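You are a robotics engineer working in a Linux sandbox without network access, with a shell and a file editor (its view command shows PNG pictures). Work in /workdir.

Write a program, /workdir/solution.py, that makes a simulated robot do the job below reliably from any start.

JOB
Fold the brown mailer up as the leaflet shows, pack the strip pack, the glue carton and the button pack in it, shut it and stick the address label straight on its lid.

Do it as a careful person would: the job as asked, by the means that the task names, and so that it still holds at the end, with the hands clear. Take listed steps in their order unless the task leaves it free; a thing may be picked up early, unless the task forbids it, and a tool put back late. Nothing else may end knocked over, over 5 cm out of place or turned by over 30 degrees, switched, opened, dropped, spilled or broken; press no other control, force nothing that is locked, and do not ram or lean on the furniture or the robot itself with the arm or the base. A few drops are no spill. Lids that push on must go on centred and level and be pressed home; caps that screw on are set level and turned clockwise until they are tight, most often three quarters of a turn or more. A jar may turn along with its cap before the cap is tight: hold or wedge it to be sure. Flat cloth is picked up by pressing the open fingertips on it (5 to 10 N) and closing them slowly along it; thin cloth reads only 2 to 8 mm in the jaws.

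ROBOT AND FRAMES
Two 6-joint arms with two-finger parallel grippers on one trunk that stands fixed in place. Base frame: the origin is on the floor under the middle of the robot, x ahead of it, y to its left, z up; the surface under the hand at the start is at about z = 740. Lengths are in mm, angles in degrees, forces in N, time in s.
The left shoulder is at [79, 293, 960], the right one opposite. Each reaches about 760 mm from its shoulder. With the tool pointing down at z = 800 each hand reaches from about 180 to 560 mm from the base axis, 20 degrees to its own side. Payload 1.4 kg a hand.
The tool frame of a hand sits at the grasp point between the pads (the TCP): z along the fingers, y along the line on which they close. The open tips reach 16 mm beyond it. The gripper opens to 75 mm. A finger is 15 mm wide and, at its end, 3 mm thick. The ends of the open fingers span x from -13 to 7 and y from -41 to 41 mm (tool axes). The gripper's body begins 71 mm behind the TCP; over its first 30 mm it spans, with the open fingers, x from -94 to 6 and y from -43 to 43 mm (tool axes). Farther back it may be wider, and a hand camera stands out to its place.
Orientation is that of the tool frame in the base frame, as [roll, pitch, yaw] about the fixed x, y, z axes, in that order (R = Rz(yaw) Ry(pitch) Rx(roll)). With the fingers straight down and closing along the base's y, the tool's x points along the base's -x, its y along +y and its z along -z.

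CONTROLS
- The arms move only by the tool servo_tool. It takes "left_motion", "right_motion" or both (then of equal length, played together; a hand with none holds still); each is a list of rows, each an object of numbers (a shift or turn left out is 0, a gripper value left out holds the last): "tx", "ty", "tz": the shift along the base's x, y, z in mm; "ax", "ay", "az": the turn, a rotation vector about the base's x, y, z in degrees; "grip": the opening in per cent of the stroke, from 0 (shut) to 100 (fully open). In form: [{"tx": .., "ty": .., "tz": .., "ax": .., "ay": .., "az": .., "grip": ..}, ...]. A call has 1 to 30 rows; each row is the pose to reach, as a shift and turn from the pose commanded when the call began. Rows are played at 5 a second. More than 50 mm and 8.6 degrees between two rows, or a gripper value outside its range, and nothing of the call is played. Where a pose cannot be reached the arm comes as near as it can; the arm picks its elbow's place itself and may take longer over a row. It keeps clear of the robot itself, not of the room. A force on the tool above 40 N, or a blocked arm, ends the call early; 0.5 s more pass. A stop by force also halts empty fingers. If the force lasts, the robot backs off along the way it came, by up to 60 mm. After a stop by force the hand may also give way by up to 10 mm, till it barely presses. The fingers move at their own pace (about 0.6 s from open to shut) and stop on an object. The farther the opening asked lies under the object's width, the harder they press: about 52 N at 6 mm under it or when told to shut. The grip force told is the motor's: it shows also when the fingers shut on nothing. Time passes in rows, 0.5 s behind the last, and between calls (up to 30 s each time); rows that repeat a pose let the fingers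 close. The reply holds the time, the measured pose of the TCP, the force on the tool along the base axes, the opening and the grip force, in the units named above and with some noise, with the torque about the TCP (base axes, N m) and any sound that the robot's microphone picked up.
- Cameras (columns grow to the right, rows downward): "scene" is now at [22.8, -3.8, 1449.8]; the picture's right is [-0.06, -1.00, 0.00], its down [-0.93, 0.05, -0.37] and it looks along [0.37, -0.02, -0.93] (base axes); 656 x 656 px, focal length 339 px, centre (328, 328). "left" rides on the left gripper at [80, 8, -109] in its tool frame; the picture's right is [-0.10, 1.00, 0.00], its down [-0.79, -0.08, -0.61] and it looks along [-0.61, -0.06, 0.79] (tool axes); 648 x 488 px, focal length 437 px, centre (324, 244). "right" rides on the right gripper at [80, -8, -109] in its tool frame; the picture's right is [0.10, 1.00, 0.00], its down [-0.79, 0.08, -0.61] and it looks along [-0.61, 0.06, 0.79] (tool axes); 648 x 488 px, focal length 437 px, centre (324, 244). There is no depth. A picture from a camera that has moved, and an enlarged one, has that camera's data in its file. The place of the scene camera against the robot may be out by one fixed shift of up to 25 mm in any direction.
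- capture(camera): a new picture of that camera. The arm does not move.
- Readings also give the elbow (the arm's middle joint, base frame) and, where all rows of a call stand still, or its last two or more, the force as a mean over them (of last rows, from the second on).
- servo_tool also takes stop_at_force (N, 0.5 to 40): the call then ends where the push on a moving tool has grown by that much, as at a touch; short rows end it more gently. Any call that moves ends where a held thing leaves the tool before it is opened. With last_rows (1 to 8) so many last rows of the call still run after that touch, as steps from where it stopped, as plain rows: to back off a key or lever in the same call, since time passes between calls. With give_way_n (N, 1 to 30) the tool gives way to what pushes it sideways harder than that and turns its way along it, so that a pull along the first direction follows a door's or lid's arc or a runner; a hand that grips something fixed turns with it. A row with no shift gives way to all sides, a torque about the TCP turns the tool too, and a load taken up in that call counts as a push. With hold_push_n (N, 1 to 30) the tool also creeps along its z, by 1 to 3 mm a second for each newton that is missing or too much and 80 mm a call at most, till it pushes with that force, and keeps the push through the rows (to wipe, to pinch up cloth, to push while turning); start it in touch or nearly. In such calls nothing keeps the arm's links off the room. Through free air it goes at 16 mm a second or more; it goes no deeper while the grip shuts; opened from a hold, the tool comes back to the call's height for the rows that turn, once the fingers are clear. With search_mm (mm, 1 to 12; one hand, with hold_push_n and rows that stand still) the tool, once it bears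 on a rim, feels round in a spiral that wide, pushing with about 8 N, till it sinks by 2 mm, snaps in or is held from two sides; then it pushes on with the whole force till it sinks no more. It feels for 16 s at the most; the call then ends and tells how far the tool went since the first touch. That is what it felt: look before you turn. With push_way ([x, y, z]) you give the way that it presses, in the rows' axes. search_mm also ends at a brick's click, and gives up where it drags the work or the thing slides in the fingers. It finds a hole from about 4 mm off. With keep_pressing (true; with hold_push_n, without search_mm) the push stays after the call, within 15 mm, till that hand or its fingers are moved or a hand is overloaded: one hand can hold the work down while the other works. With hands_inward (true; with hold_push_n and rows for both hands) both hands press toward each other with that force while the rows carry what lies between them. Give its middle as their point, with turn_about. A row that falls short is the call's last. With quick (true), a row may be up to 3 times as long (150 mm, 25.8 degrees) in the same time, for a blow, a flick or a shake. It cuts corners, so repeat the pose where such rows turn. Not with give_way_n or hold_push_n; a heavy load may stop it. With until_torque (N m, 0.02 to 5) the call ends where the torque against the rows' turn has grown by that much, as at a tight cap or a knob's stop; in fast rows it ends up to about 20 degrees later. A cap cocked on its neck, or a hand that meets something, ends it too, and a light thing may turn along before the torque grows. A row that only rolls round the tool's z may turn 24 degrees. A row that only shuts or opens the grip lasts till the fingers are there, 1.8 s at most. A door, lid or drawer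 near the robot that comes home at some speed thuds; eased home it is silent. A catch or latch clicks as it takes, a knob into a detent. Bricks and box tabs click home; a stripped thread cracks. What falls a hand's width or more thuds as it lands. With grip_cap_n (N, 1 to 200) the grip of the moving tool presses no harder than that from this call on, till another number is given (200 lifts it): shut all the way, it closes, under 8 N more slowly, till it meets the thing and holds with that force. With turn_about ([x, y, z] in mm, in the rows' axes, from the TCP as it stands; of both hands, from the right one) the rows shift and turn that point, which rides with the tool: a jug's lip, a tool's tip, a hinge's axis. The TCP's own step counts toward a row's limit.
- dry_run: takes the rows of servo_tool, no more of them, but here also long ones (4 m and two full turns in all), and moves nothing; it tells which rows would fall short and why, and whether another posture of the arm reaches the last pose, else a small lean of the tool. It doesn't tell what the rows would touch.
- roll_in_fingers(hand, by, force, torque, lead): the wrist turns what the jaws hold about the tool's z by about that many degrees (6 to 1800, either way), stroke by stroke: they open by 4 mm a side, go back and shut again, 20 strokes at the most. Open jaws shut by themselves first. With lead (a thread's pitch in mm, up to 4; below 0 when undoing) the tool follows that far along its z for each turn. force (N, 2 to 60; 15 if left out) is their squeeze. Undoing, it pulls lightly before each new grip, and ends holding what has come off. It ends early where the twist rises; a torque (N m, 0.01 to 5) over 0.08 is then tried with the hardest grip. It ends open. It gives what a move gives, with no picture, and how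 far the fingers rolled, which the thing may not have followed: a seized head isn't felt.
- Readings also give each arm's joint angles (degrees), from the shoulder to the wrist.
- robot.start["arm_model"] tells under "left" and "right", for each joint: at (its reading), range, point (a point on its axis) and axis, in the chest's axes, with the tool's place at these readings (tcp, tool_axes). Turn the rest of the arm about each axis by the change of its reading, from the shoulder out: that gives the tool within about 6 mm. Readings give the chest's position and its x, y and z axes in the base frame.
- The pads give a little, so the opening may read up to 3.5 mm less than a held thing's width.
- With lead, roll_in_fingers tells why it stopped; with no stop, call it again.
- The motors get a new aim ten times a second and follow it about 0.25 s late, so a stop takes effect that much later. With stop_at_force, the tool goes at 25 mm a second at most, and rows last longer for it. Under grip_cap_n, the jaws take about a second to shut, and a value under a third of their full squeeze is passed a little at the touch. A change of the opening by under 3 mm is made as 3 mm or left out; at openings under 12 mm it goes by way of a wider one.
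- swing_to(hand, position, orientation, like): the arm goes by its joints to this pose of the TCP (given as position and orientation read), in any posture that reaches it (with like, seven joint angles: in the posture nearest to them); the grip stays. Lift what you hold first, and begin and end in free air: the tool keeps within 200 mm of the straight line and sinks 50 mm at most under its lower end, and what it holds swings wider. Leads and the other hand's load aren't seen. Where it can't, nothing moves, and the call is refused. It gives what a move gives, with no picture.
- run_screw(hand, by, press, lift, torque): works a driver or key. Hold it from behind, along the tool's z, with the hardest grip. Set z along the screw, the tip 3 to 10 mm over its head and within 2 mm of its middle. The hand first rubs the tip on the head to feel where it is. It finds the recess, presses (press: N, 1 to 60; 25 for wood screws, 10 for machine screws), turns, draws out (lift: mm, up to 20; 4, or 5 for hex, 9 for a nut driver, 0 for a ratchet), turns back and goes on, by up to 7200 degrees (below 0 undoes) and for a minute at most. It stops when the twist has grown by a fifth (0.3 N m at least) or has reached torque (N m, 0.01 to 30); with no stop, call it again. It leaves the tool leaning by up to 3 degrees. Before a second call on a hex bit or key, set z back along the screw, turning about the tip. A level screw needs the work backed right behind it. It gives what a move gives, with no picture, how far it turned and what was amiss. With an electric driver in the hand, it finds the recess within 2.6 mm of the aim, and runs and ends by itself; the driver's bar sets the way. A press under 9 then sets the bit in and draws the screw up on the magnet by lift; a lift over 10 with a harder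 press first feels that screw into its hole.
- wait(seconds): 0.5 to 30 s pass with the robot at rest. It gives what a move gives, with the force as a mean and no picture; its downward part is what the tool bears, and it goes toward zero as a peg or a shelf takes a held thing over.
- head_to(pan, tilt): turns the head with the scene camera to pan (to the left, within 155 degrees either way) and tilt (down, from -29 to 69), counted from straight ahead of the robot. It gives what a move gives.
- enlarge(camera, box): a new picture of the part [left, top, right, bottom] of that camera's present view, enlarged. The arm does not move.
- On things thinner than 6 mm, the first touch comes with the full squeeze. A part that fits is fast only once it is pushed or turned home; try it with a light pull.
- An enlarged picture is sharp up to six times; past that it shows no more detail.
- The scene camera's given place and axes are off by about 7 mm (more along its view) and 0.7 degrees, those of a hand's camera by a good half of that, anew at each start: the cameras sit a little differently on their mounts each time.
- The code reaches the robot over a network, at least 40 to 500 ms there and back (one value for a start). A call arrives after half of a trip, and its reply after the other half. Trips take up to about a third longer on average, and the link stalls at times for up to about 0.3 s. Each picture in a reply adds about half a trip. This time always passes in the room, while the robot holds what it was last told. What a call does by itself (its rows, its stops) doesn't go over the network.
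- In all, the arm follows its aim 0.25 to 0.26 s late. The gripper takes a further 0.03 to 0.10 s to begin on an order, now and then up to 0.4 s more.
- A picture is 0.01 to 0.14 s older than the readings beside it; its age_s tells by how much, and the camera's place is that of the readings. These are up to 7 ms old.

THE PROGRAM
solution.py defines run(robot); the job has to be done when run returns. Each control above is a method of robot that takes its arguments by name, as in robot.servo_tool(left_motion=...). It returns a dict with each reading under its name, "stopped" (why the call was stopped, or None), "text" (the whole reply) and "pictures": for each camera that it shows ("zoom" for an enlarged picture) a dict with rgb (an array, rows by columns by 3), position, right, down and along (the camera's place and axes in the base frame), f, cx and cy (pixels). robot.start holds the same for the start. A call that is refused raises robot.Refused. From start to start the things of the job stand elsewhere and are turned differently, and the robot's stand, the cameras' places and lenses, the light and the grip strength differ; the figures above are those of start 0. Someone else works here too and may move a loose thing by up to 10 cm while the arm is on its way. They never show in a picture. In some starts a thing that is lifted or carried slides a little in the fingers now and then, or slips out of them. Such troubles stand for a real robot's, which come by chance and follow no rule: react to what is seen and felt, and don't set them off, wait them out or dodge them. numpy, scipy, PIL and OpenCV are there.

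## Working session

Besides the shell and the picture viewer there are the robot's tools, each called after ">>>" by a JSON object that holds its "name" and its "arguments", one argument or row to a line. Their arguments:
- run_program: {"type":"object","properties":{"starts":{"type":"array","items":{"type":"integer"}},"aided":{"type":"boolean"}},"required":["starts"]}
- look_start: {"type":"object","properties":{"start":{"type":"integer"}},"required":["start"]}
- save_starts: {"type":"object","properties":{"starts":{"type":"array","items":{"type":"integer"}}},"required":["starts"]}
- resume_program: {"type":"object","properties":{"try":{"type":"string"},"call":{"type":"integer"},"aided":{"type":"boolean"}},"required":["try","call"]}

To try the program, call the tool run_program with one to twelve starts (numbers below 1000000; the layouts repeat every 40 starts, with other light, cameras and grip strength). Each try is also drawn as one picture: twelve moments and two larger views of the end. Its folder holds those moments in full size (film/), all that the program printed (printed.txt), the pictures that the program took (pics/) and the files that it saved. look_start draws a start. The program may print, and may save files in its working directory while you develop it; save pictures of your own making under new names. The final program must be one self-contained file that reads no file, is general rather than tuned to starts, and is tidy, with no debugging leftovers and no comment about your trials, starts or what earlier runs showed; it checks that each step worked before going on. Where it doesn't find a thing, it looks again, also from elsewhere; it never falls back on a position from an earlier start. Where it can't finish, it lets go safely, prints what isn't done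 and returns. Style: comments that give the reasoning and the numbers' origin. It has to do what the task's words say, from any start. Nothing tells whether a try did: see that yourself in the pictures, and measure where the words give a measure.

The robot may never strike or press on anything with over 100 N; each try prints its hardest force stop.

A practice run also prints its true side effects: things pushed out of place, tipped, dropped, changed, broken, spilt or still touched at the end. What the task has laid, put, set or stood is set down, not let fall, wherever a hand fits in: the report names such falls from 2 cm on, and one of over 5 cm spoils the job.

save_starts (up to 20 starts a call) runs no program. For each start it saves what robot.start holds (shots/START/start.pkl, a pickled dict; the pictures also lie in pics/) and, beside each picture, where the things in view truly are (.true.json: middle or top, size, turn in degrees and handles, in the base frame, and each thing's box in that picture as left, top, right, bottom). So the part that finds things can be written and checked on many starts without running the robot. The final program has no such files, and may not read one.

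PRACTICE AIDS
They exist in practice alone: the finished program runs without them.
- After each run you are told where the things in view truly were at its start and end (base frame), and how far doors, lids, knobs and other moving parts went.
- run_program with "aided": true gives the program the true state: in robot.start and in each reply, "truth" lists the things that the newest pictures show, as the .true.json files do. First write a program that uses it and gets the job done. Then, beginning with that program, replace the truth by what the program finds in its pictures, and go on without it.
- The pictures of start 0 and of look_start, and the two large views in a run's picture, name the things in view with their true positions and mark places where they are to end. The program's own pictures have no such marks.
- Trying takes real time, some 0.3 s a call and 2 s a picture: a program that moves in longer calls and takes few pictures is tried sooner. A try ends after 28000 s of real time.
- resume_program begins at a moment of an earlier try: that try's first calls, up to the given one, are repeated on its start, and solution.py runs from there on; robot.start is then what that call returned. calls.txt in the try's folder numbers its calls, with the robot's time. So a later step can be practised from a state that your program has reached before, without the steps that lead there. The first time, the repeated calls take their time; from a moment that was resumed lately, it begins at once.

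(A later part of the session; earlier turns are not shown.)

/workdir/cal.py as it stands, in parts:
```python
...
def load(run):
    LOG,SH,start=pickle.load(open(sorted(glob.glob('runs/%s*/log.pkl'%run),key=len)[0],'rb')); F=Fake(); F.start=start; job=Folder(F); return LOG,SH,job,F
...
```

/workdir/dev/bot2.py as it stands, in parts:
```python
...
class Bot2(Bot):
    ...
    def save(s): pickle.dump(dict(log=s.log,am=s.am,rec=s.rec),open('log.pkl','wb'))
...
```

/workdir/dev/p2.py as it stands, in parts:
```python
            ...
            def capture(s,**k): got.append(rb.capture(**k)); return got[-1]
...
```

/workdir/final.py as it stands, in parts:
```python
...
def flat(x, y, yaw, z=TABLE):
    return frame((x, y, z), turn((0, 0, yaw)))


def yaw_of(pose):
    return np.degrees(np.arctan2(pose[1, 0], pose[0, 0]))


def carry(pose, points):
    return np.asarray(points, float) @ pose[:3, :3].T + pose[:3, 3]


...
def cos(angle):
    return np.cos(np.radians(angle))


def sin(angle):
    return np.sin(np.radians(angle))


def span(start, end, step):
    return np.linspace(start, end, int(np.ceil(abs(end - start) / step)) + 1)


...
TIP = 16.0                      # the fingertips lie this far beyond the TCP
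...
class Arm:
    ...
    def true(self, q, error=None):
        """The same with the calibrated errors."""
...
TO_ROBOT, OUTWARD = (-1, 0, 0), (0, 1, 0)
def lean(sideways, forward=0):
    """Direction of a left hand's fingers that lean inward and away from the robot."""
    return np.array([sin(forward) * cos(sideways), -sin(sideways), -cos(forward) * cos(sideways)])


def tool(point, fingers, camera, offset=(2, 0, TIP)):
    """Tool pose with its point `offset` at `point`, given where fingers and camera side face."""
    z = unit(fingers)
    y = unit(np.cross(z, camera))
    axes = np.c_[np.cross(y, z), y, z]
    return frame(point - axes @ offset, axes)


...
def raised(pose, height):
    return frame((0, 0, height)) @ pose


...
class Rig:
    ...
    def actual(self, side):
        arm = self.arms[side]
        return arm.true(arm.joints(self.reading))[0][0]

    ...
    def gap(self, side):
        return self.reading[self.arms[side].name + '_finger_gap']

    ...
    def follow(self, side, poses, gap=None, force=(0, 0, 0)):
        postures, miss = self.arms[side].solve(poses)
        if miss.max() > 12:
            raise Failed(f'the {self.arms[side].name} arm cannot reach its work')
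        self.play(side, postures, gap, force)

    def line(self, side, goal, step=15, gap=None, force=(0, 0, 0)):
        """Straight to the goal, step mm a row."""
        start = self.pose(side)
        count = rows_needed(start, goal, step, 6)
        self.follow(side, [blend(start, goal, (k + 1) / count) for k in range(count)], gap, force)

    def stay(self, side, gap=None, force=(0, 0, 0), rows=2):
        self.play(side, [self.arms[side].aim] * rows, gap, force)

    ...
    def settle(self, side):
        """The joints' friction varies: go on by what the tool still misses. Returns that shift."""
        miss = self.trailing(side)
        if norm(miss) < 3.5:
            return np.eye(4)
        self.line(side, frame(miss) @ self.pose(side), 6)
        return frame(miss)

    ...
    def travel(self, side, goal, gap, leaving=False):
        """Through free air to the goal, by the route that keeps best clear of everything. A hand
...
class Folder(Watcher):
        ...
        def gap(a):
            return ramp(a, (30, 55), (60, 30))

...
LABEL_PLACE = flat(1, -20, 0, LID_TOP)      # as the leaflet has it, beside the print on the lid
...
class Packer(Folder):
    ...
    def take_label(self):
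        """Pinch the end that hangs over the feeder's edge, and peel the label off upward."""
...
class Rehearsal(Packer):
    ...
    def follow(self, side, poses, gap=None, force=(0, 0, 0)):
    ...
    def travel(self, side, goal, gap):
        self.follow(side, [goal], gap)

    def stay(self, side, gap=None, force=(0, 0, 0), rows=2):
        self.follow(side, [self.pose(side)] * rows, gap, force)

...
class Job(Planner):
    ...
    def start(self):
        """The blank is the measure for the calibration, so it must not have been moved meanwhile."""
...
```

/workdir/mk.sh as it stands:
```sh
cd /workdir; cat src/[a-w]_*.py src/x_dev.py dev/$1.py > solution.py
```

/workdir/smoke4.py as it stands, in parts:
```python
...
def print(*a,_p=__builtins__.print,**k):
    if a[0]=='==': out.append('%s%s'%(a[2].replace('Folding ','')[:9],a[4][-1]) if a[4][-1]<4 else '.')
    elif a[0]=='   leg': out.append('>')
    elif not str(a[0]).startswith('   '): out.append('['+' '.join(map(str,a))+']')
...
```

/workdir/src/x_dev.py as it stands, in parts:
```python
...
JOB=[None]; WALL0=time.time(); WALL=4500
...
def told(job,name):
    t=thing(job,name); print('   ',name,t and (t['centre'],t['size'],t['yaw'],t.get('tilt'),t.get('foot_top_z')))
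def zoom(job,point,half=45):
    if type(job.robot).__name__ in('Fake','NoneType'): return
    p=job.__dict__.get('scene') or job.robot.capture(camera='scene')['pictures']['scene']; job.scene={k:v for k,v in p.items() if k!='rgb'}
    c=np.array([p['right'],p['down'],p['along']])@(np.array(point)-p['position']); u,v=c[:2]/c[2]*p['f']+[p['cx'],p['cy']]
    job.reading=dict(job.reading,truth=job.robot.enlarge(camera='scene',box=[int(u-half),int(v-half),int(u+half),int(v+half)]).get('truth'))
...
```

View /workdir/f1012.png

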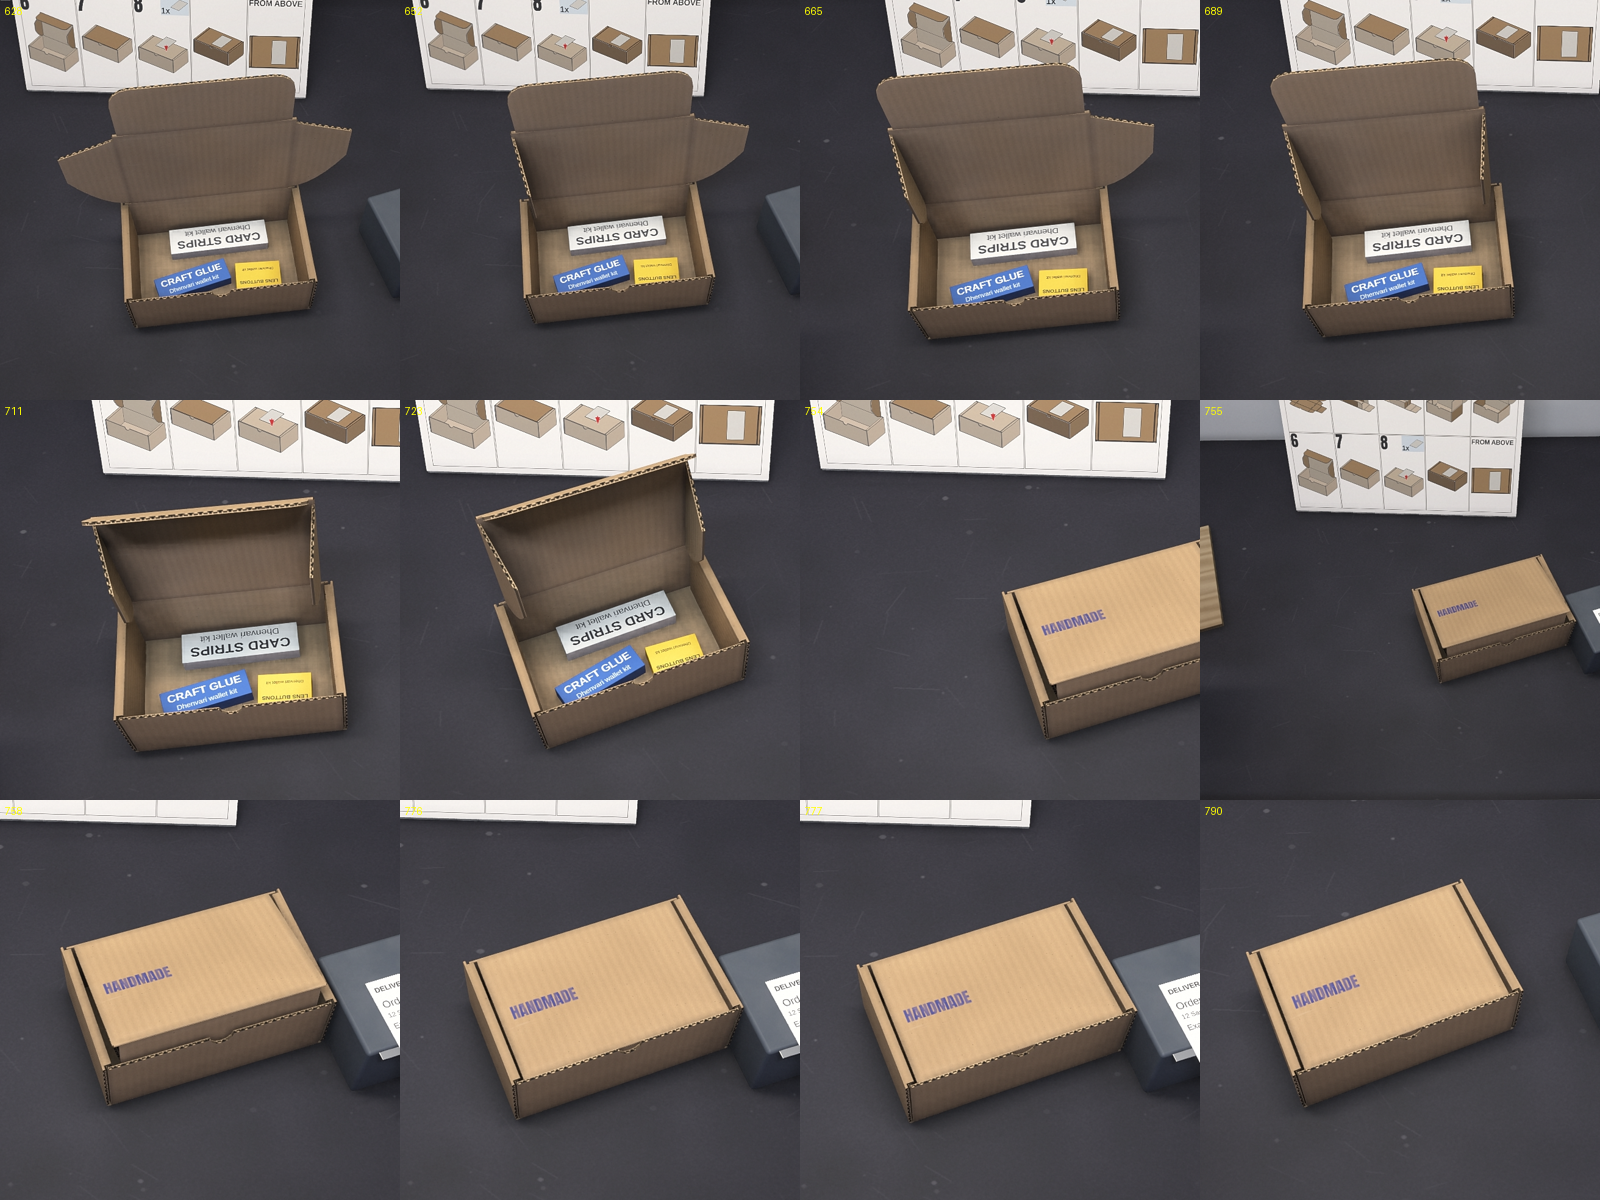

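```bash
cd /workdir && sed -n 1,135p src/f_pack.py; grep -n "wing\|^LID_END\|^LID_TOP\|^CARD\|^PACK_H" src/a_geom.py
```

```text
# ---------------------------------------------------------------- packing and labelling

PACK_HEIGHT = 16
# Length and width; the place in the box (u, v) and the way the hand's camera faces there.
PACKS = {'strip pack': (125, 36, (31, 0), 90), 'glue carton': (92, 30, (-11, 25), 90),
         'button pack': (56, 42, (-22, -52), 180)}
LABEL_PLACE = flat(1, -20, 0, LID_TOP)      # as the leaflet has it, beside the print on the lid


def pack_colour(name, rgb):
    """Where a picture, scaled so that the card is 1, 1, 1, has the colour of this pack's top.
    Its sides are half as bright."""
    red, green, blue = np.moveaxis(rgb + 0.05, 2, 0)
    mask = {'strip pack': (blue > 1) & (blue > 1.22 * red) & (blue < 1.75 * red),
            'glue carton': (blue > 1.75 * red) & (blue > 0.85),
            'button pack': (green > 1.3 * blue) & (red > 0.75)}[name]
    return mask.astype('f')


def unprinted(picture, image, place):
    """The image without dark print, up to 9 mm wide at this place."""
    size = int(9 * picture.focal / norm((picture.pose - place)[:3, 3])) | 1
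    return cv2.morphologyEx(image, cv2.MORPH_CLOSE, np.ones((size, size)))


def fit_outline(picture, image, outline, start, rising=False):
    """Move a level outline on to the edges of a bright patch. A near camera can tell by the
    patch's size whether it must rise, too."""
    def moved(change):
        return start @ flat(*change[:3], rising * change[3])

    def misses(change):
        off = picture.project(carry(moved(change), points)) - pixels
        return np.r_[np.sum(off * across, 1)[steep > 0.3], change / 5]

    points, normals = (at_height(part, 0) for part in along_edges(outline, 3))
    pose, scale = start, picture.focal / norm((picture.pose - start)[:3, 3])
    for reach in (6, 3):
        pixels, across, steep = picture.steps(image, carry(pose, points), normals @ pose[:3, :3].T,
                                              int(reach * scale) + 2)
        pose = moved(least_squares(misses, np.zeros(4), loss='cauchy').x)
    return pose


def over(yaw, tilt, roll):
    """The hand with its fingertips at the origin and its camera toward yaw, tilted about the
    jaws' length and rolled about the line on which they close."""
    axes = turn((0, 0, yaw)) @ turn((tilt, 0, 0)) @ turn((0, roll, 0))
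    return frame(axes=axes) @ tool((0, 0, 0), (0, 0, -1), (1, 0, 0))


def hovering(grasp):
    """From here the hand's camera sees all of what it is to take."""
    return grasp @ frame((22, 0, -95))


class Packer(Folder):

    stuck = LABEL_PLACE     # where on the mailer the label is
    pressed = False         # and whether it has been pressed on
    taken = None            # where the pack in the hand came from, and how the hand stood there
    inside = None           # corners of the top of the pack that was put in last, in the mailer's frame

    def in_box(self, pose):
        return np.all(np.abs(carry(inv(self.box), pose[:3, 3])[:2]) < (FLOOR_U, FLOOR_V))

    def spot_pack(self, name, picture, near, reach, on_edge=False):
        """Look for a pack in this picture, and note where it lies. Returns its top's corners, or None."""
        for panel, pose in panel_frames(self.box, self.angles).items():
            corners = carry(pose, at_height(PANELS[panel][3], 0))
            if not picture.camera and corners[:, 2].max() > TABLE + 40:
                corners[:, 2] = np.maximum(corners[:, 2], TABLE + PACK_HEIGHT)
                cv2.fillConvexPoly(picture.clear, picture.project(corners).astype('i4'), 0)
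        width, height = (PACKS[name][1], PACK_HEIGHT)[::-1 if on_edge else 1]
        outline = rectangle(PACKS[name][0], width)
        colour = unprinted(picture, pack_colour(name, picture.rgb / self.cards[picture.camera]), near)
        colour = cv2.GaussianBlur(2 * colour - 1, (0, 0), 1)
        elsewhere = (self.obstacles['leaflet'][0] < 10) | (self.obstacles['feeder'][0] < 30)
        # The second pass knows better how high it lies.
        for reach in (reach, 30):
            z = near[2, 3] + height
            score = np.where(elsewhere, -1, picture.from_above(colour, z) * picture.from_above(picture.clear, z))
            near = match(score, [outline], range(0, 180, 3), near, reach, 8)[0]
            covered = score[footprint(near, outline)]
            # A quarter of the pack must show, and most of what shows must have its colour.
            if np.mean(covered > 0) < max(0.25, 2 * np.mean(covered < 0)):
                return None
            on_board = on_map(self.obstacles['board'][0], near[:2, 3]) == 0
            near[2, 3] = BOARD_TOP if on_board else TABLE + CARD * self.in_box(near)
        near[:2] = fit_outline(picture, colour, outline, raised(near, height), rising=bool(picture.camera))[:2]
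        self.packs[name] = near
        return carry(near, at_height(outline, height))

    def search_pack(self, name):
        for move in (self.step_aside, self.park):
            move(*SIDES)
            if self.spot_pack(name, self.picture(), flat(480, 250, 0, BOARD_TOP), 460) is not None:
                return
        raise Failed(f'the {name} is nowhere to be seen')

    def packed(self, name):
        """Whether the pack is seen in the box; notes where."""
        picture = self.picture(around=carry(self.box, [(u, v, z) for u, v in rectangle(190, 270) for z in (0, 80)]))
        for on_edge in (False, True):
            top = self.spot_pack(name, picture, raised(self.box, CARD), 110, on_edge)
            if top is not None and self.in_box(self.packs[name]):
                self.inside = carry(inv(self.box), top); print('   packed',name,np.array([self.inside.min(0),self.inside.max(0)]).T[:2].ravel(),on_edge); told(self,name)
                return True
        return False

    def overhang(self, margin=0):
        """The shift that takes that pack out of the way of tuck flap and wings. The wings stand up
        to 14 degrees inward, so they come down at v = 84."""
        low = np.maximum((5 + margin - FLOOR_U, margin - 84) - self.inside.min(0)[:2], 0)
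        high = np.minimum((FLOOR_U + 5 - margin, 84 - margin) - self.inside.max(0)[:2], 0)
        return np.r_[low + high, 0]

    def from_packs(self, name, points):
        """The distance of these points from the other packs."""
        return np.min([slab_distance(pose, rectangle(*PACKS[other][:2]), PACK_HEIGHT, points)
                       for other, pose in self.packs.items() if other != name], 0)

    def grasp(self, name):
        """The best way for the left hand to take a pack: the pack's frame turned to the hand's
        camera, the pack's length and width in that frame, and the hand's tilt and roll."""
        arm, size, lying = self.arms[LEFT], PACKS[name][:2], self.packs[name]
        # Jaws that close a little aslant turn the pack to suit them; that lengthens the reach.
        yaws = [yaw + aslant for yaw in range(0, 360, 90 if size[0] < 60 else 180) for aslant in (-14, 0, 14)]
        options = np.array(list(product(yaws, range(-18, 19, 6), range(-15, 46, 5))))
        poses = np.array([lying @ over(*option) for option in options])
        gap = size[0 if size[0] < 60 else 1] + 19
        spare = np.full(len(options), 25.0)
        for there in (raised(poses, 8), hovering(poses)):
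112:CARD = 2.8
114:LID_END = 269.1     # u of the tuck flap's crease
115:LID_TOP = 74        # height of the shut box
137:    wing = [(142, 97.6), (263, 97.6), (240, 161.5), (195, 161.5), (172, 145), (157, 131),
142:                ('wing', 'lid', 97.6, wing),
```

```bash
cd /workdir && python3 -c "
from PIL import Image, ImageDraw
import glob,os,json
import numpy as np
S=[1000,1001,1002,1003,1004,1007,1010,1012,1014,1016,1018,1020]
sheet=Image.new('RGB',(4*400,3*400))
for i,s in enumerate(S):
    z=sorted(glob.glob(f'runs/112_start{s}/pics/*_zoom.png'),key=lambda p:int(os.path.basename(p).split('_')[0]))
    # last zoom that shows blue carton
    best=None
    for p in z[::-1]:
        a=np.asarray(Image.open(p).convert('RGB')).astype(int); h=a.shape[0]; a=a[h//3:]
        if ((a[...,2]>1.6*a[...,0])&(a[...,2]>110)).sum()>400: best=p; break
    im=Image.open(best).convert('RGB'); w,h=im.size; im=im.crop((int(.12*w),int(.15*h),int(.92*w),int(.95*h))).resize((400,400))
    d=ImageDraw.Draw(im); d.text((5,5),f'{s} '+os.path.basename(best),fill=(255,0,0))
    sheet.paste(im,((i%4)*400,(i//4)*400))
sheet.save('packs112.png')
"
```

```text
(no output)
```

View /workdir/packs112.png

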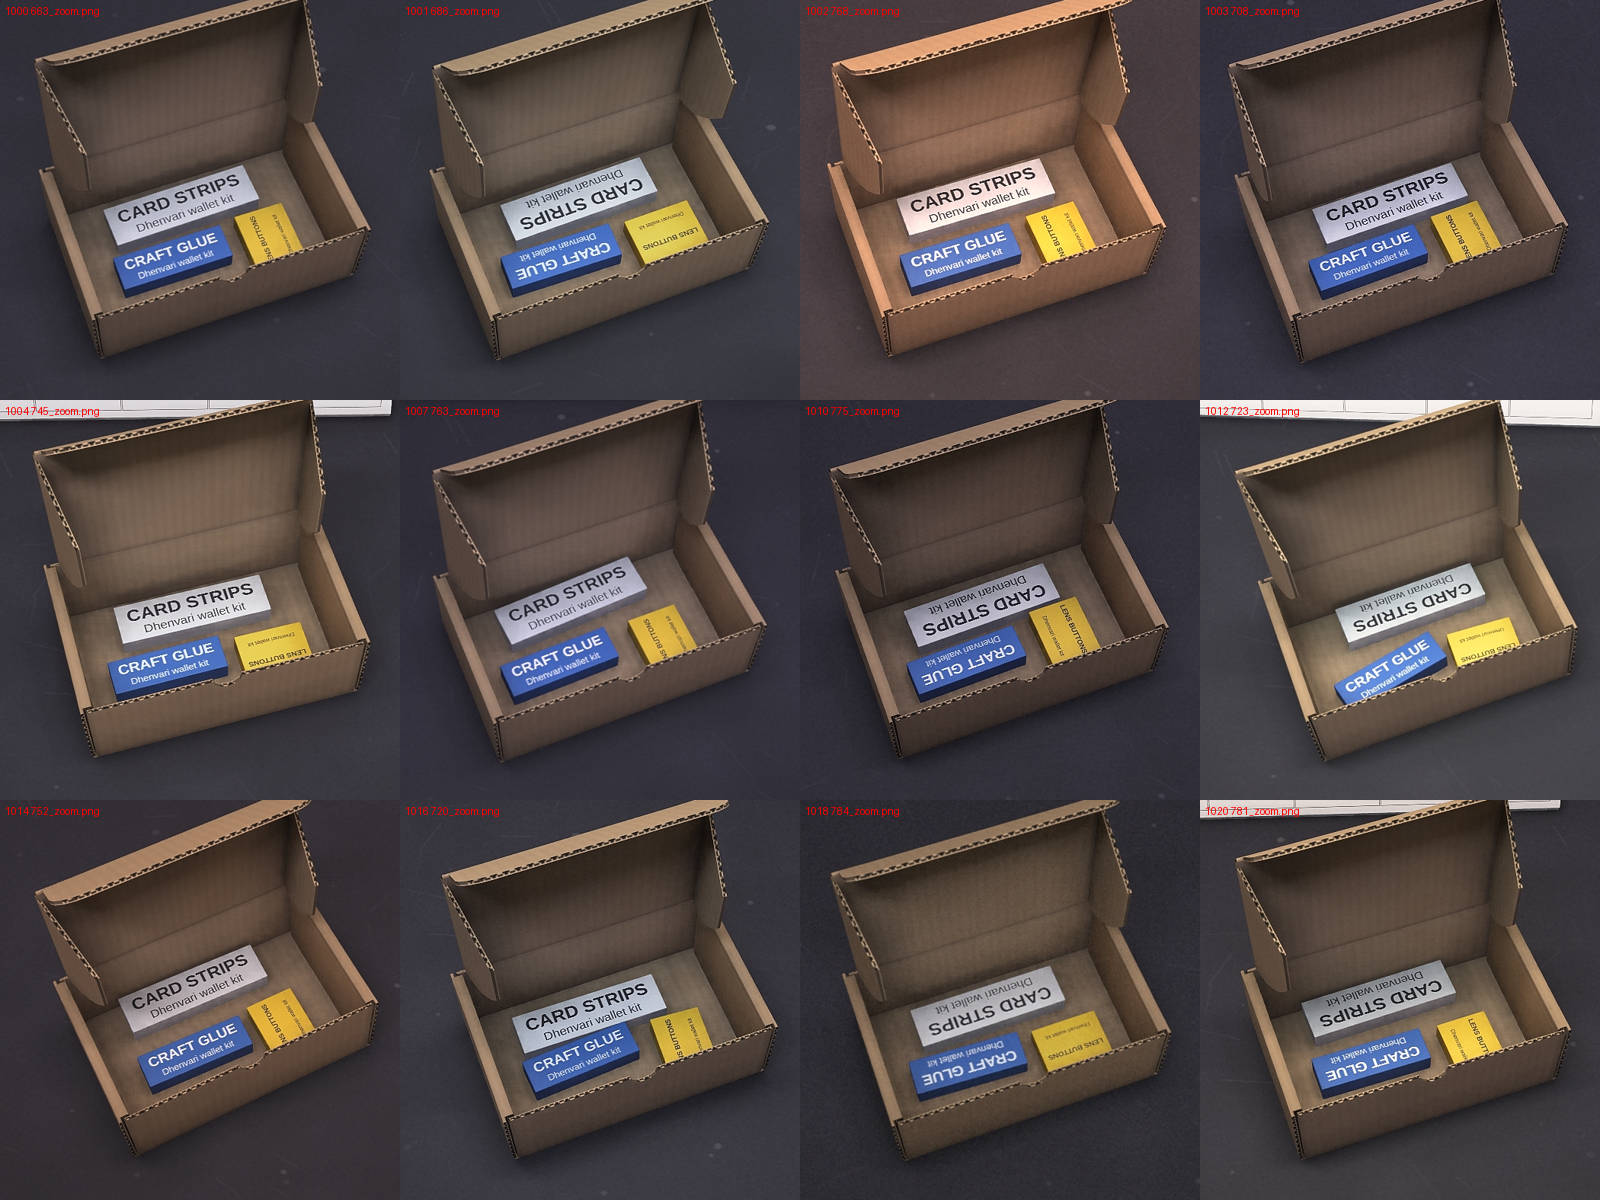

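```bash
cd /workdir && cat dev/p1.py; sed -n '/def travel/,/def settle/p;/def settle/,/def squeeze/p' src/c_rig.py | head -120; sed -n '/def note_label/,/^    def [a-z_]*(/p;/def find_label/,/^    def [m-z][a-z_]*(/p' src/d_see.py
```

```text
def trial(robot):
    job=back(robot,'104_start72'); a=job.arms[1]; s=1
    def show(): print([l for l in job.reading['text'].split('\n') if not re.match(r'(left|right)_(ft|el|gr|fin|for|mean)|chest|head',l)])
    def behind(a, out=0):
        return tool(carry(crease('back', a), (FLOOR_U + 150, 142, -8 - out)), lean(52, 24), TO_ROBOT)
    job.slide(s, backed(behind(80, 12), 55), 14); show()
    print(a.command[:3,3],Rotation.from_matrix(a.command[:3,:3]).as_euler('xyz',degrees=True),a.ordered)
    for rows in ([dict(tx=0)],[dict(tx=0,grip=40)],[dict(tx=0,grip=40),dict(tz=16)]):
        print(robot.dry_run(left_motion=rows)['text'], robot.dry_run(left_motion=rows,right_motion=[dict(tx=0)]*len(rows))['text'])
    sv=robot.servo_tool
    class R:
        Refused=robot.Refused
        def servo_tool(s,**k):
            for h in k: print(h,[np.round(list(r.values()),1).tolist() for r in k[h][:3]],len(k[h]))
            print(robot.dry_run(**k)['text']); return sv(**k)
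    job.robot=R(); job.angles['back']=88
    try: job.reach(s, raised(job.astride(195, 84, 30, 22, 20), 50), 30)
    finally: show()
    def settle(self, side):
        """The joints' friction varies: go on by what the tool still misses. Returns that shift."""
        miss = self.trailing(side)
        if norm(miss) < 3.5:
            return np.eye(4)
        self.line(side, frame(miss) @ self.pose(side), 6)
        return frame(miss)

    def bear_down(self, side, force):
        self.stay(side, force=(0, 0, -force))
        self.holder = side, force

    def squeeze(self, side, force, rows=4):
    def travel(self, side, goal, gap, leaving=False):
        """Through free air to the goal, by the route that keeps best clear of everything. A hand
        that is leaving its work may brush past the mailer if there is no other way."""
        arm, best = self.arms[side], (-np.inf, None)
        start, width = self.pose(side), max(gap, arm.gap)
        ways = [(0, 0, 0), (0, 0, 50), (0, 0, 110), (-50, 0, 80), (0, side * 70, 60),
                (-60, side * 110, 110)]
        poses = [frame(way) @ end for end in (start, goal) for way in ways]
        stops, miss = arm.solve(poses + [self.parked(side)])
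        if miss[len(ways)] > 2:
            raise Failed(f'the {arm.name} arm cannot reach its work')
        stops[0] = arm.aim
        routes = [[0, k, *via, k + len(ways), len(ways)] for via in ([], [-1]) for k in range(len(ways))]
        for route in routes:
            path = [arm.aim]
            for q in stops[route[1:]]:
                path += list(np.linspace(path[-1], q, int(np.ceil(np.abs(q - path[-1]).max() / 5)) + 1)[1:])
            clear = np.min(list(self.room(side, path, width).values()), 0)
            # The arm cuts corners, so 30 mm are asked for, but less near the route's ends.
            tips = arm.true(path)[0][:, :3, 3]
            wanted = np.minimum(30, np.minimum(clear[0] + norm(tips - tips[0], axis=1) / 4,
                                               clear[-1] + norm(tips - tips[-1], axis=1) / 4))
            score = (clear - wanted).min() - len(path) / 10
            if score > best[0]:
                best = (score, path, clear)
            if (clear - wanted).min() > -1:
                break
        if best[2].min() < min(0, best[2][0], best[2][-1]) - (20 if leaving else 1):
            raise Failed(f'the {arm.name} arm has no free way')
        self.play(side, best[1], gap)

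    def park(self, *sides):
        for side in sides:
            self.travel(side, self.parked(side), self.arms[side].gap, leaving=True)
            self.anchor(side)

    def anchor(self, side):
        """Rows count from the last command, which the start and any stop leave uncertain by some
        millimetres. swing_to, in free air, sets it anew."""
        arm = self.arms[side]
        if arm.adrift:
            angles = Rotation.from_matrix(arm.command[:3, :3]).as_euler('xyz', degrees=True)
            with suppress(self.robot.Refused):
                self.reading = self.robot.swing_to(hand=arm.name, position=arm.command[:3, 3].tolist(),
                                                   orientation=angles.tolist(), like=np.insert(arm.aim, 2, 0).tolist())
                arm.adrift = False
    def find_label(self, picture):
        """Look for the label on its feeder, anywhere but on the mailer, the board or the leaflet."""
        white = cv2.morphologyEx(picture.rgb[..., 2] / self.cards[None][2], cv2.MORPH_CLOSE, np.ones((5, 5)))
        white = picture.from_above(np.clip(3 * white - 3, -1, 1), FEEDER_TOP)
        beside = ((picture.from_above(picture.clear, TABLE) > 0.99) & (self.obstacles['leaflet'][0] > 8)
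                  & (self.obstacles['board'][0] > 20) & ~footprint(self.box, rectangle(2 * FLOOR_U, 2 * FLOOR_V)))
        beside = on_map(beside, picture.behind(at_height(GRID, FEEDER_TOP)))
        label, fit = match(np.where(beside, white, -1), [LABEL], range(-90, 90, 4))
        if fit > 0.65:
            self.note_label(raised(label, FEEDER_TOP - TABLE))
        return fit > 0.65

    def note_label(self, pose):
    def note_label(self, pose):
        """It hangs over the feeder's near edge."""
        self.label = pose
        self.keep_clear('feeder', footprint(pose @ frame((33, 0, 0)), FEEDER) | footprint(pose, LABEL), FEEDER_TOP)

    def viewpoints(self, side, count):
```

```bash
cd /workdir && cat > dev/q1.py <<'EOF'
def trial(robot):
    job=Job(robot); JOB[0]=job; job.start(); told(job,'address label')
    print('label',job.label[:3,3],yaw_of(job.label))
    play=job.play
    def shot(what=''):
        r=robot.capture(camera='right'); t=[t for t in r.get('truth') or [] if t['name']=='address label']
        t=t and t[0]; tip=carry(job.actual(RIGHT),(0,0,TIP))
        print('%.0f'%r['t'],what,'tip',tip,'gap %.1f'%job.gap(RIGHT),'label',t and (t['centre'],t['size'],t['yaw'],t.get('tilt')), t and job.actual(RIGHT)[:3,:3].T@(np.array(t['centre'])-tip))
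    def played(*a,**k):
        play(*a,**k); shot()
    job.play=played
    job.take_label(); print('label',job.label[:3,3],yaw_of(job.label))
    del job.play
    blank=job.box; box=flat(419,55,27)
    def at(a):
        radius = 81 + a / 11
        return box @ LABEL_PLACE @ tool((43 - radius * cos(a), 0, radius * sin(a)), lean(0, 48), OUTWARD)
    job.travel(RIGHT, raised(at(55), 45), 0); shot('over'); zoom(job,carry(box,(0,-20,90)),60)
    job.line(RIGHT, raised(at(55), 25), 8); job.settle(RIGHT)
    job.line(RIGHT, at(55), 5); shot('55'); print('want',carry(at(55),(0,0,TIP)))
    job.follow(RIGHT, [at(a) for a in span(55, 7, 4)]); shot('7'); print('want',carry(at(7),(0,0,TIP)))
    job.stay(RIGHT, gap=12, rows=3); shot('12')
    job.stay(RIGHT, gap=34, rows=3); shot('34')
EOF
sh mk.sh q1
```

```text
(no output)
```

>>> {"name": "run_program", "arguments": {
  "starts": [1014,14],
  "aided": true
}}

```text
start 1014: the program ran to its end; ended at 198 s after 85 calls; force stops 0; side effects: none; picture: runs/113_start1014/film.png
truly, at the start (base frame, mm): brown mailer middle [325.0, 203.0, 741.0], turned -109.0 degrees; strip pack middle [580.0, 605.0, 757.0], turned -29.0 degrees; brown mailer inside top [329.0, 202.0, 743.0], turned -109.0 degrees; glue carton middle [544.0, 539.0, 757.0], turned -29.0 degrees; button pack middle [508.0, 473.0, 757.0], turned -29.0 degrees; address label middle [408.0, -237.0, 815.0], turned -98.0 degrees; brown mailer right wall top middle [264.0, 29.0, 741.0], turned to 0.0 degrees (shut 90.0, open 0.0); brown mailer right outer wall middle [277.0, 66.0, 741.0], turned to 0.0 degrees (shut 90.0, open 0.0); brown mailer right inner wall middle [251.0, -9.0, 741.0], turned to 0.0 degrees (shut 90.0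, open 0.0); brown mailer right back ear middle [377.0, 42.0, 741.0], turned to 0.0 degrees (shut 90.0, open 0.0); brown mailer right front ear middle [185.0, 109.0, 741.0], turned to -0.0 degrees (shut 90.0, open 0.0); brown mailer back wall middle [423.0, 169.0, 741.0], turned to -0.0 degrees (shut 90.0, open 0.0); brown mailer right lid wing middle [478.0, 17.0, 741.0], turned to 0.0 degrees (shut 90.0, open 0.0); brown mailer front wall middle [228.0, 237.0, 741.0], turned to 0.0 degrees (shut 90.0, open 0.0); brown mailer left front ear middle [274.0, 364.0, 741.0], turned to -0.0 degrees (shut 90.0, open 0.0); brown mailer lid middle [518.0, 135.0, 741.0], turned to 0.0 degrees (shut 90.0, open 0.0)
truly, at the end (base frame, mm): brown mailer middle [325.0, 203.0, 741.0], turned -109.0 degrees; strip pack middle [580.0, 605.0, 757.0], turned -29.0 degrees; brown mailer inside top [329.0, 202.0, 743.0], turned -109.0 degrees; glue carton middle [544.0, 539.0, 757.0], turned -29.0 degrees; button pack middle [508.0, 473.0, 757.0], turned -29.0 degrees; address label middle [408.0, -237.0, 815.0], turned -98.0 degrees; label feeder middle [441.0, -242.0, 777.0], turned -98.0 degrees; brown mailer right inner wall middle [251.0, -9.0, 741.0], turned to 0.0 degrees (shut 90.0, open 0.0); brown mailer left front ear middle [274.0, 364.0, 741.0], turned to -0.0 degrees (shut 90.0, open 0.0); brown mailer right wall top middle [264.0, 29.0, 741.0], turned to 0.0 degrees (shut 90.0, open 0.0); brown mailer left inner wall middle [400.0, 414.0, 741.0], turned to 0.0 degrees (shut 90.0, open 0.0); brown mailer right back ear middle [377.0, 42.0, 741.0], turned to 0.0 degrees (shut 90.0, open 0.0); brown mailer left wall top middle [387.0, 377.0, 741.0], turned to 0.0 degrees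 (shut 90.0, open 0.0); brown mailer right lid wing middle [478.0, 17.0, 741.0], turned to 0.0 degrees (shut 90.0, open 0.0); brown mailer right outer wall middle [277.0, 66.0, 741.0], turned to 0.0 degrees (shut 90.0, open 0.0); brown mailer left outer wall middle [373.0, 340.0, 741.0], turned to 0.0 degrees (shut 90.0, open 0.0)
truly, parts that move: brown mailer right wall top turns from 90 (shut) to 0 (open) degrees: 0 at the start, 0 to 0 on the way, 0 at the end; brown mailer right outer wall turns from 90 (shut) to 0 (open) degrees: 0 at the start, 0 to 0 on the way, 0 at the end; brown mailer right inner wall turns from 90 (shut) to 0 (open) degrees: 0 at the start, 0 to 0 on the way, 0 at the end; brown mailer right back ear turns from 90 (shut) to 0 (open) degrees: 0 at the start, 0 to 0 on the way, 0 at the end; brown mailer right front ear turns from 90 (shut) to 0 (open) degrees: -0 at the start, -0 to -0 on the way, -0 at the end; brown mailer back wall turns from 90 (shut) to 0 (open) degrees: -0 at the start, -0 to -0 on the way, -0 at the end; brown mailer right lid wing turns from 90 (shut) to 0 (open) degrees: 0 at the start, 0 to 0 on the way, 0 at the end; brown mailer front wall turns from 90 (shut) to 0 (open) degrees: 0 at the start, 0 to 0 on the way, 0 at the end
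label [ 412. -236.  815.] -6.000000000000001
FAILED KeyError('t') [2567, 1958, 630, 2565, 2563]
cpu 64 mem 210

start 14: the program ran to its end; ended at 187 s after 86 calls; force stops 0; side effects: none; picture: runs/113_start14/film.png
truly, at the start (base frame, mm): brown mailer middle [325.0, 203.0, 741.0], turned -109.0 degrees; strip pack middle [580.0, 605.0, 757.0], turned -29.0 degrees; brown mailer inside top [329.0, 202.0, 743.0], turned -109.0 degrees; glue carton middle [544.0, 539.0, 757.0], turned -29.0 degrees; button pack middle [508.0, 473.0, 757.0], turned -29.0 degrees; brown mailer right outer wall middle [277.0, 66.0, 741.0], turned to 0.0 degrees (shut 90.0, open 0.0); brown mailer right wall top middle [264.0, 29.0, 741.0], turned to 0.0 degrees (shut 90.0, open 0.0); brown mailer right inner wall middle [251.0, -9.0, 741.0], turned to 0.0 degrees (shut 90.0, open 0.0); brown mailer right front ear middle [185.0, 109.0, 741.0], turned to -0.0 degrees (shut 90.0, open 0.0); brown mailer right back ear middle [377.0, 42.0, 741.0], turned to 0.0 degrees (shut 90.0, open 0.0); brown mailer front wall middle [228.0, 237.0, 741.0], turned to 0.0 degrees (shut 90.0, open 0.0); brown mailer back wall middle [423.0, 169.0, 741.0], turned to -0.0 degrees (shut 90.0, open 0.0); brown mailer right lid wing middle [478.0, 17.0, 741.0], turned to 0.0 degrees (shut 90.0, open 0.0); brown mailer lid middle [518.0, 135.0, 741.0], turned to 0.0 degrees (shut 90.0, open 0.0); brown mailer left front ear middle [274.0, 364.0, 741.0], turned to -0.0 degrees (shut 90.0, open 0.0); brown mailer left outer wall middle [373.0, 340.0, 741.0], turned to 0.0 degrees (shut 90.0, open 0.0)
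truly, at the end (base frame, mm): brown mailer middle [325.0, 203.0, 741.0], turned -109.0 degrees; strip pack middle [580.0, 605.0, 757.0], turned -29.0 degrees; brown mailer inside top [329.0, 202.0, 743.0], turned -109.0 degrees; glue carton middle [544.0, 539.0, 757.0], turned -29.0 degrees; button pack middle [508.0, 473.0, 757.0], turned -29.0 degrees; address label middle [408.0, -237.0, 815.0], turned -98.0 degrees; label feeder middle [441.0, -242.0, 777.0], turned -98.0 degrees; brown mailer right inner wall middle [251.0, -9.0, 741.0], turned to 0.0 degrees (shut 90.0, open 0.0); brown mailer left front ear middle [274.0, 364.0, 741.0], turned to -0.0 degrees (shut 90.0, open 0.0); brown mailer left inner wall middle [400.0, 414.0, 741.0], turned to 0.0 degrees (shut 90.0, open 0.0); brown mailer right wall top middle [264.0, 29.0, 741.0], turned to 0.0 degrees (shut 90.0, open 0.0); brown mailer right back ear middle [377.0, 42.0, 741.0], turned to 0.0 degrees (shut 90.0, open 0.0); brown mailer left wall top middle [387.0, 377.0, 741.0], turned to 0.0 degrees (shut 90.0, open 0.0); brown mailer right lid wing middle [478.0, 17.0, 741.0], turned to 0.0 degrees (shut 90.0, open 0.0); brown mailer right outer wall middle [277.0, 66.0, 741.0], turned to 0.0 degrees (shut 90.0, open 0.0); brown mailer left outer wall middle [373.0, 340.0, 741.0], turned to 0.0 degrees (shut 90.0, open 0.0)
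truly, parts that move: brown mailer right outer wall turns from 90 (shut) to 0 (open) degrees: 0 at the start, 0 to 0 on the way, 0 at the end; brown mailer right wall top turns from 90 (shut) to 0 (open) degrees: 0 at the start, 0 to 0 on the way, 0 at the end; brown mailer right inner wall turns from 90 (shut) to 0 (open) degrees: 0 at the start, 0 to 0 on the way, 0 at the end; brown mailer right front ear turns from 90 (shut) to 0 (open) degrees: -0 at the start, -0 to -0 on the way, -0 at the end; brown mailer right back ear turns from 90 (shut) to 0 (open) degrees: 0 at the start, 0 to 0 on the way, 0 at the end; brown mailer front wall turns from 90 (shut) to 0 (open) degrees: 0 at the start, 0 to 0 on the way, 0 at the end; brown mailer back wall turns from 90 (shut) to 0 (open) degrees: -0 at the start, -0 to -0 on the way, -0 at the end; brown mailer right lid wing turns from 90 (shut) to 0 (open) degrees: 0 at the start, 0 to 0 on the way, 0 at the end
label [ 416. -232.  815.] -6.000000000000001
FAILED KeyError('t') [2567, 1958, 630, 2565, 2563]
cpu 63 mem 208
```

```bash
cd /workdir && sed -i "s/r\['t'\]/job.reading['t']/" dev/q1.py && sh mk.sh q1; python3 - <<'EOF'
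import json
print(json.load(open('/workdir/shots/14/pics/000_scene.true.json'))[:1] if False else '')
EOF
grep -n "def told" -A2 src/x_dev.py; ls runs/113_start1014/pics | tail -3
```

```text
74:def told(job,name):
75-    t=thing(job,name); print('   ',name,t and (t['centre'],t['size'],t['yaw'],t.get('tilt'),t.get('foot_top_z')))
76-def zoom(job,point,half=45):
099_scene.png
103_right.json
103_right.png
```

>>> {"name": "run_program", "arguments": {
  "starts": [1014],
  "aided": true
}}

```text
start 1014: the program ran to its end; ended at 210 s after 115 calls; force stops 0; side effects: ml label is still touched; ml label does not stay where it was left; picture: runs/114_start1014/film.png
truly, at the start (base frame, mm): brown mailer middle [325.0, 203.0, 741.0], turned -109.0 degrees; strip pack middle [580.0, 605.0, 757.0], turned -29.0 degrees; brown mailer inside top [329.0, 202.0, 743.0], turned -109.0 degrees; glue carton middle [544.0, 539.0, 757.0], turned -29.0 degrees; button pack middle [508.0, 473.0, 757.0], turned -29.0 degrees; address label middle [408.0, -237.0, 815.0], turned -98.0 degrees; brown mailer right wall top middle [264.0, 29.0, 741.0], turned to 0.0 degrees (shut 90.0, open 0.0); brown mailer right outer wall middle [277.0, 66.0, 741.0], turned to 0.0 degrees (shut 90.0, open 0.0); brown mailer right inner wall middle [251.0, -9.0, 741.0], turned to 0.0 degrees (shut 90.0, open 0.0); brown mailer right back ear middle [377.0, 42.0, 741.0], turned to 0.0 degrees (shut 90.0, open 0.0); brown mailer right front ear middle [185.0, 109.0, 741.0], turned to -0.0 degrees (shut 90.0, open 0.0); brown mailer back wall middle [423.0, 169.0, 741.0], turned to -0.0 degrees (shut 90.0, open 0.0); brown mailer right lid wing middle [478.0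, 17.0, 741.0], turned to 0.0 degrees (shut 90.0, open 0.0); brown mailer front wall middle [228.0, 237.0, 741.0], turned to 0.0 degrees (shut 90.0, open 0.0); brown mailer left front ear middle [274.0, 364.0, 741.0], turned to -0.0 degrees (shut 90.0, open 0.0); brown mailer lid middle [518.0, 135.0, 741.0], turned to 0.0 degrees (shut 90.0, open 0.0)
truly, at the end (base frame, mm): brown mailer middle [325.0, 203.0, 741.0], turned -109.0 degrees; strip pack middle [580.0, 605.0, 757.0], turned -29.0 degrees; brown mailer inside top [329.0, 202.0, 743.0], turned -109.0 degrees; glue carton middle [544.0, 539.0, 757.0], turned -29.0 degrees; button pack middle [508.0, 473.0, 757.0], turned -29.0 degrees; address label middle [395.0, 18.0, 786.0], turned -64.0 degrees; brown mailer right back ear middle [377.0, 42.0, 741.0], turned to 0.0 degrees (shut 90.0, open 0.0); brown mailer right lid wing middle [478.0, 17.0, 741.0], turned to 0.0 degrees (shut 90.0, open 0.0); brown mailer right outer wall middle [277.0, 66.0, 741.0], turned to 0.0 degrees (shut 90.0, open 0.0); brown mailer right wall top middle [264.0, 29.0, 741.0], turned to 0.0 degrees (shut 90.0, open 0.0); brown mailer right inner wall middle [251.0, -9.0, 741.0], turned to 0.0 degrees (shut 90.0, open 0.0); brown mailer back wall middle [423.0, 169.0, 741.0], turned to -0.0 degrees (shut 90.0, open 0.0); brown mailer lid middle [518.0, 135.0, 741.0], turned to 0.0 degrees (shut 90.0, open 0.0); brown mailer right front ear middle [185.0, 109.0, 741.0], turned to -0.0 degrees (shut 90.0, open 0.0); brown mailer tuck flap middle [611.0, 103.0, 741.0], turned to 0.0 degrees (shut 90.0, open 0.0); label feeder middle [441.0, -242.0, 777.0], turned -98.0 degrees
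truly, parts that move: brown mailer right wall top turns from 90 (shut) to 0 (open) degrees: 0 at the start, 0 to 0 on the way, 0 at the end; brown mailer right outer wall turns from 90 (shut) to 0 (open) degrees: 0 at the start, 0 to 0 on the way, 0 at the end; brown mailer right inner wall turns from 90 (shut) to 0 (open) degrees: 0 at the start, 0 to 0 on the way, 0 at the end; brown mailer right back ear turns from 90 (shut) to 0 (open) degrees: 0 at the start, 0 to 0 on the way, 0 at the end; brown mailer right front ear turns from 90 (shut) to 0 (open) degrees: -0 at the start, -0 to -0 on the way, -0 at the end; brown mailer back wall turns from 90 (shut) to 0 (open) degrees: -0 at the start, -0 to -0 on the way, -0 at the end; brown mailer right lid wing turns from 90 (shut) to 0 (open) degrees: 0 at the start, 0 to 0 on the way, 0 at the end; brown mailer front wall turns from 90 (shut) to 0 (open) degrees: 0 at the start, 0 to 0 on the way, 0 at the end
label [ 412. -236.  815.] -10.0
180  tip [ 338.8 -225.7  897. ] gap 34.0 label ([408.0, -237.0, 815.0], [62.0, 100.0, 0.0], -98.0, 0) [  1.6  -8.2 107.6]
182  tip [ 339.8 -226.   897.9] gap 34.0 label ([408.0, -237.0, 815.0], [62.0, 100.0, 0.0], -98.0, 0) [  1.5 -10.3 107.4]
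185  tip [ 345.2 -233.3  829.9] gap 34.0 label ([408.0, -237.0, 815.0], [62.0, 100.0, 0.0], -98.0, 0) [ 4.6 36.2 53.3]
186  tip [ 364.6 -228.6  853.1] gap 34.0 label ([408.0, -237.0, 815.0], [62.0, 100.0, 0.0], -98.0, 0) [-3.2  3.7 58.1]
189  tip [ 372.9 -238.8  805.4] gap 34.0 label ([408.0, -237.0, 815.0], [62.0, 100.0, 0.0], -98.0, 0) [ 6.2 31.8 16.7]
191  tip [ 386.6 -236.   827.8] gap 0.2 label ([411.0, -238.0, 829.0], [62.0, 100.0, 0.0], -98.0, 9) [ 1.1 17.9 16.7]
194  tip [ 388.  -234.6  849.3] gap 0.2 label ([409.0, -238.0, 840.0], [62.0, 100.0, 0.0], -98.0, 28) [-0.9  8.2 21.7]
196  tip [ 386.7 -235.8  930. ] gap 0.2 label ([395.0, -237.0, 905.0], [62.0, 100.0, 0.0], -98.0, 53) [ -0.3 -12.3  23.3]
label [ 416.5 -238.6  815. ] -7.530706799162915
199 over tip [420.5  32.2 921.3] gap 0.2 label ([429.0, 38.0, 899.0], [62.0, 100.0, 0.0], -63.0, 52) [ 1.2 -9.2 22.8]
203 55 tip [424.   30.2 882.1] gap 0.2 label ([434.0, 37.0, 860.0], [62.0, 100.0, 0.0], -64.0, 51) [ 1.7 -8.1 23.8]
want [424.2  33.  884.4]
207 7 tip [394.1  14.8 819.5] gap 0.2 label ([405.0, 22.0, 798.0], [62.0, 100.0, 0.0], -64.0, 51) [ 1.7 -6.9 24.2]
want [396.   18.6 823.9]
208 12 tip [394.8  16.  820.4] gap 12.4 label ([402.0, 21.0, 795.0], [62.0, 100.0, 0.0], -64.0, 50) [  1.4 -12.8  23.6]
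210 34 tip [394.4  15.7 819.9] gap 34.3 label ([395.0, 18.0, 786.0], [62.0, 100.0, 0.0], -64.0, 51) [  1.9 -24.   24.1]
cpu 47 mem 210
```

```bash
cd /workdir && cp final_v1.py solution.py; python3 -c "
from PIL import Image, ImageDraw
import glob,os
z=sorted(glob.glob('runs/114_start1014/pics/*.png'),key=lambda p:int(os.path.basename(p).split('_')[0]))[-15:]
sheet=Image.new('RGB',(4*400,4*300))
for i,p in enumerate(z):
    im=Image.open(p).convert('RGB'); im.thumbnail((400,300)); 
    d=ImageDraw.Draw(im); d.text((5,5),os.path.basename(p),fill=(255,255,0))
    sheet.paste(im,((i%4)*400,(i//4)*300))
sheet.save('q1.png')
"
```

```text
(no output)
```

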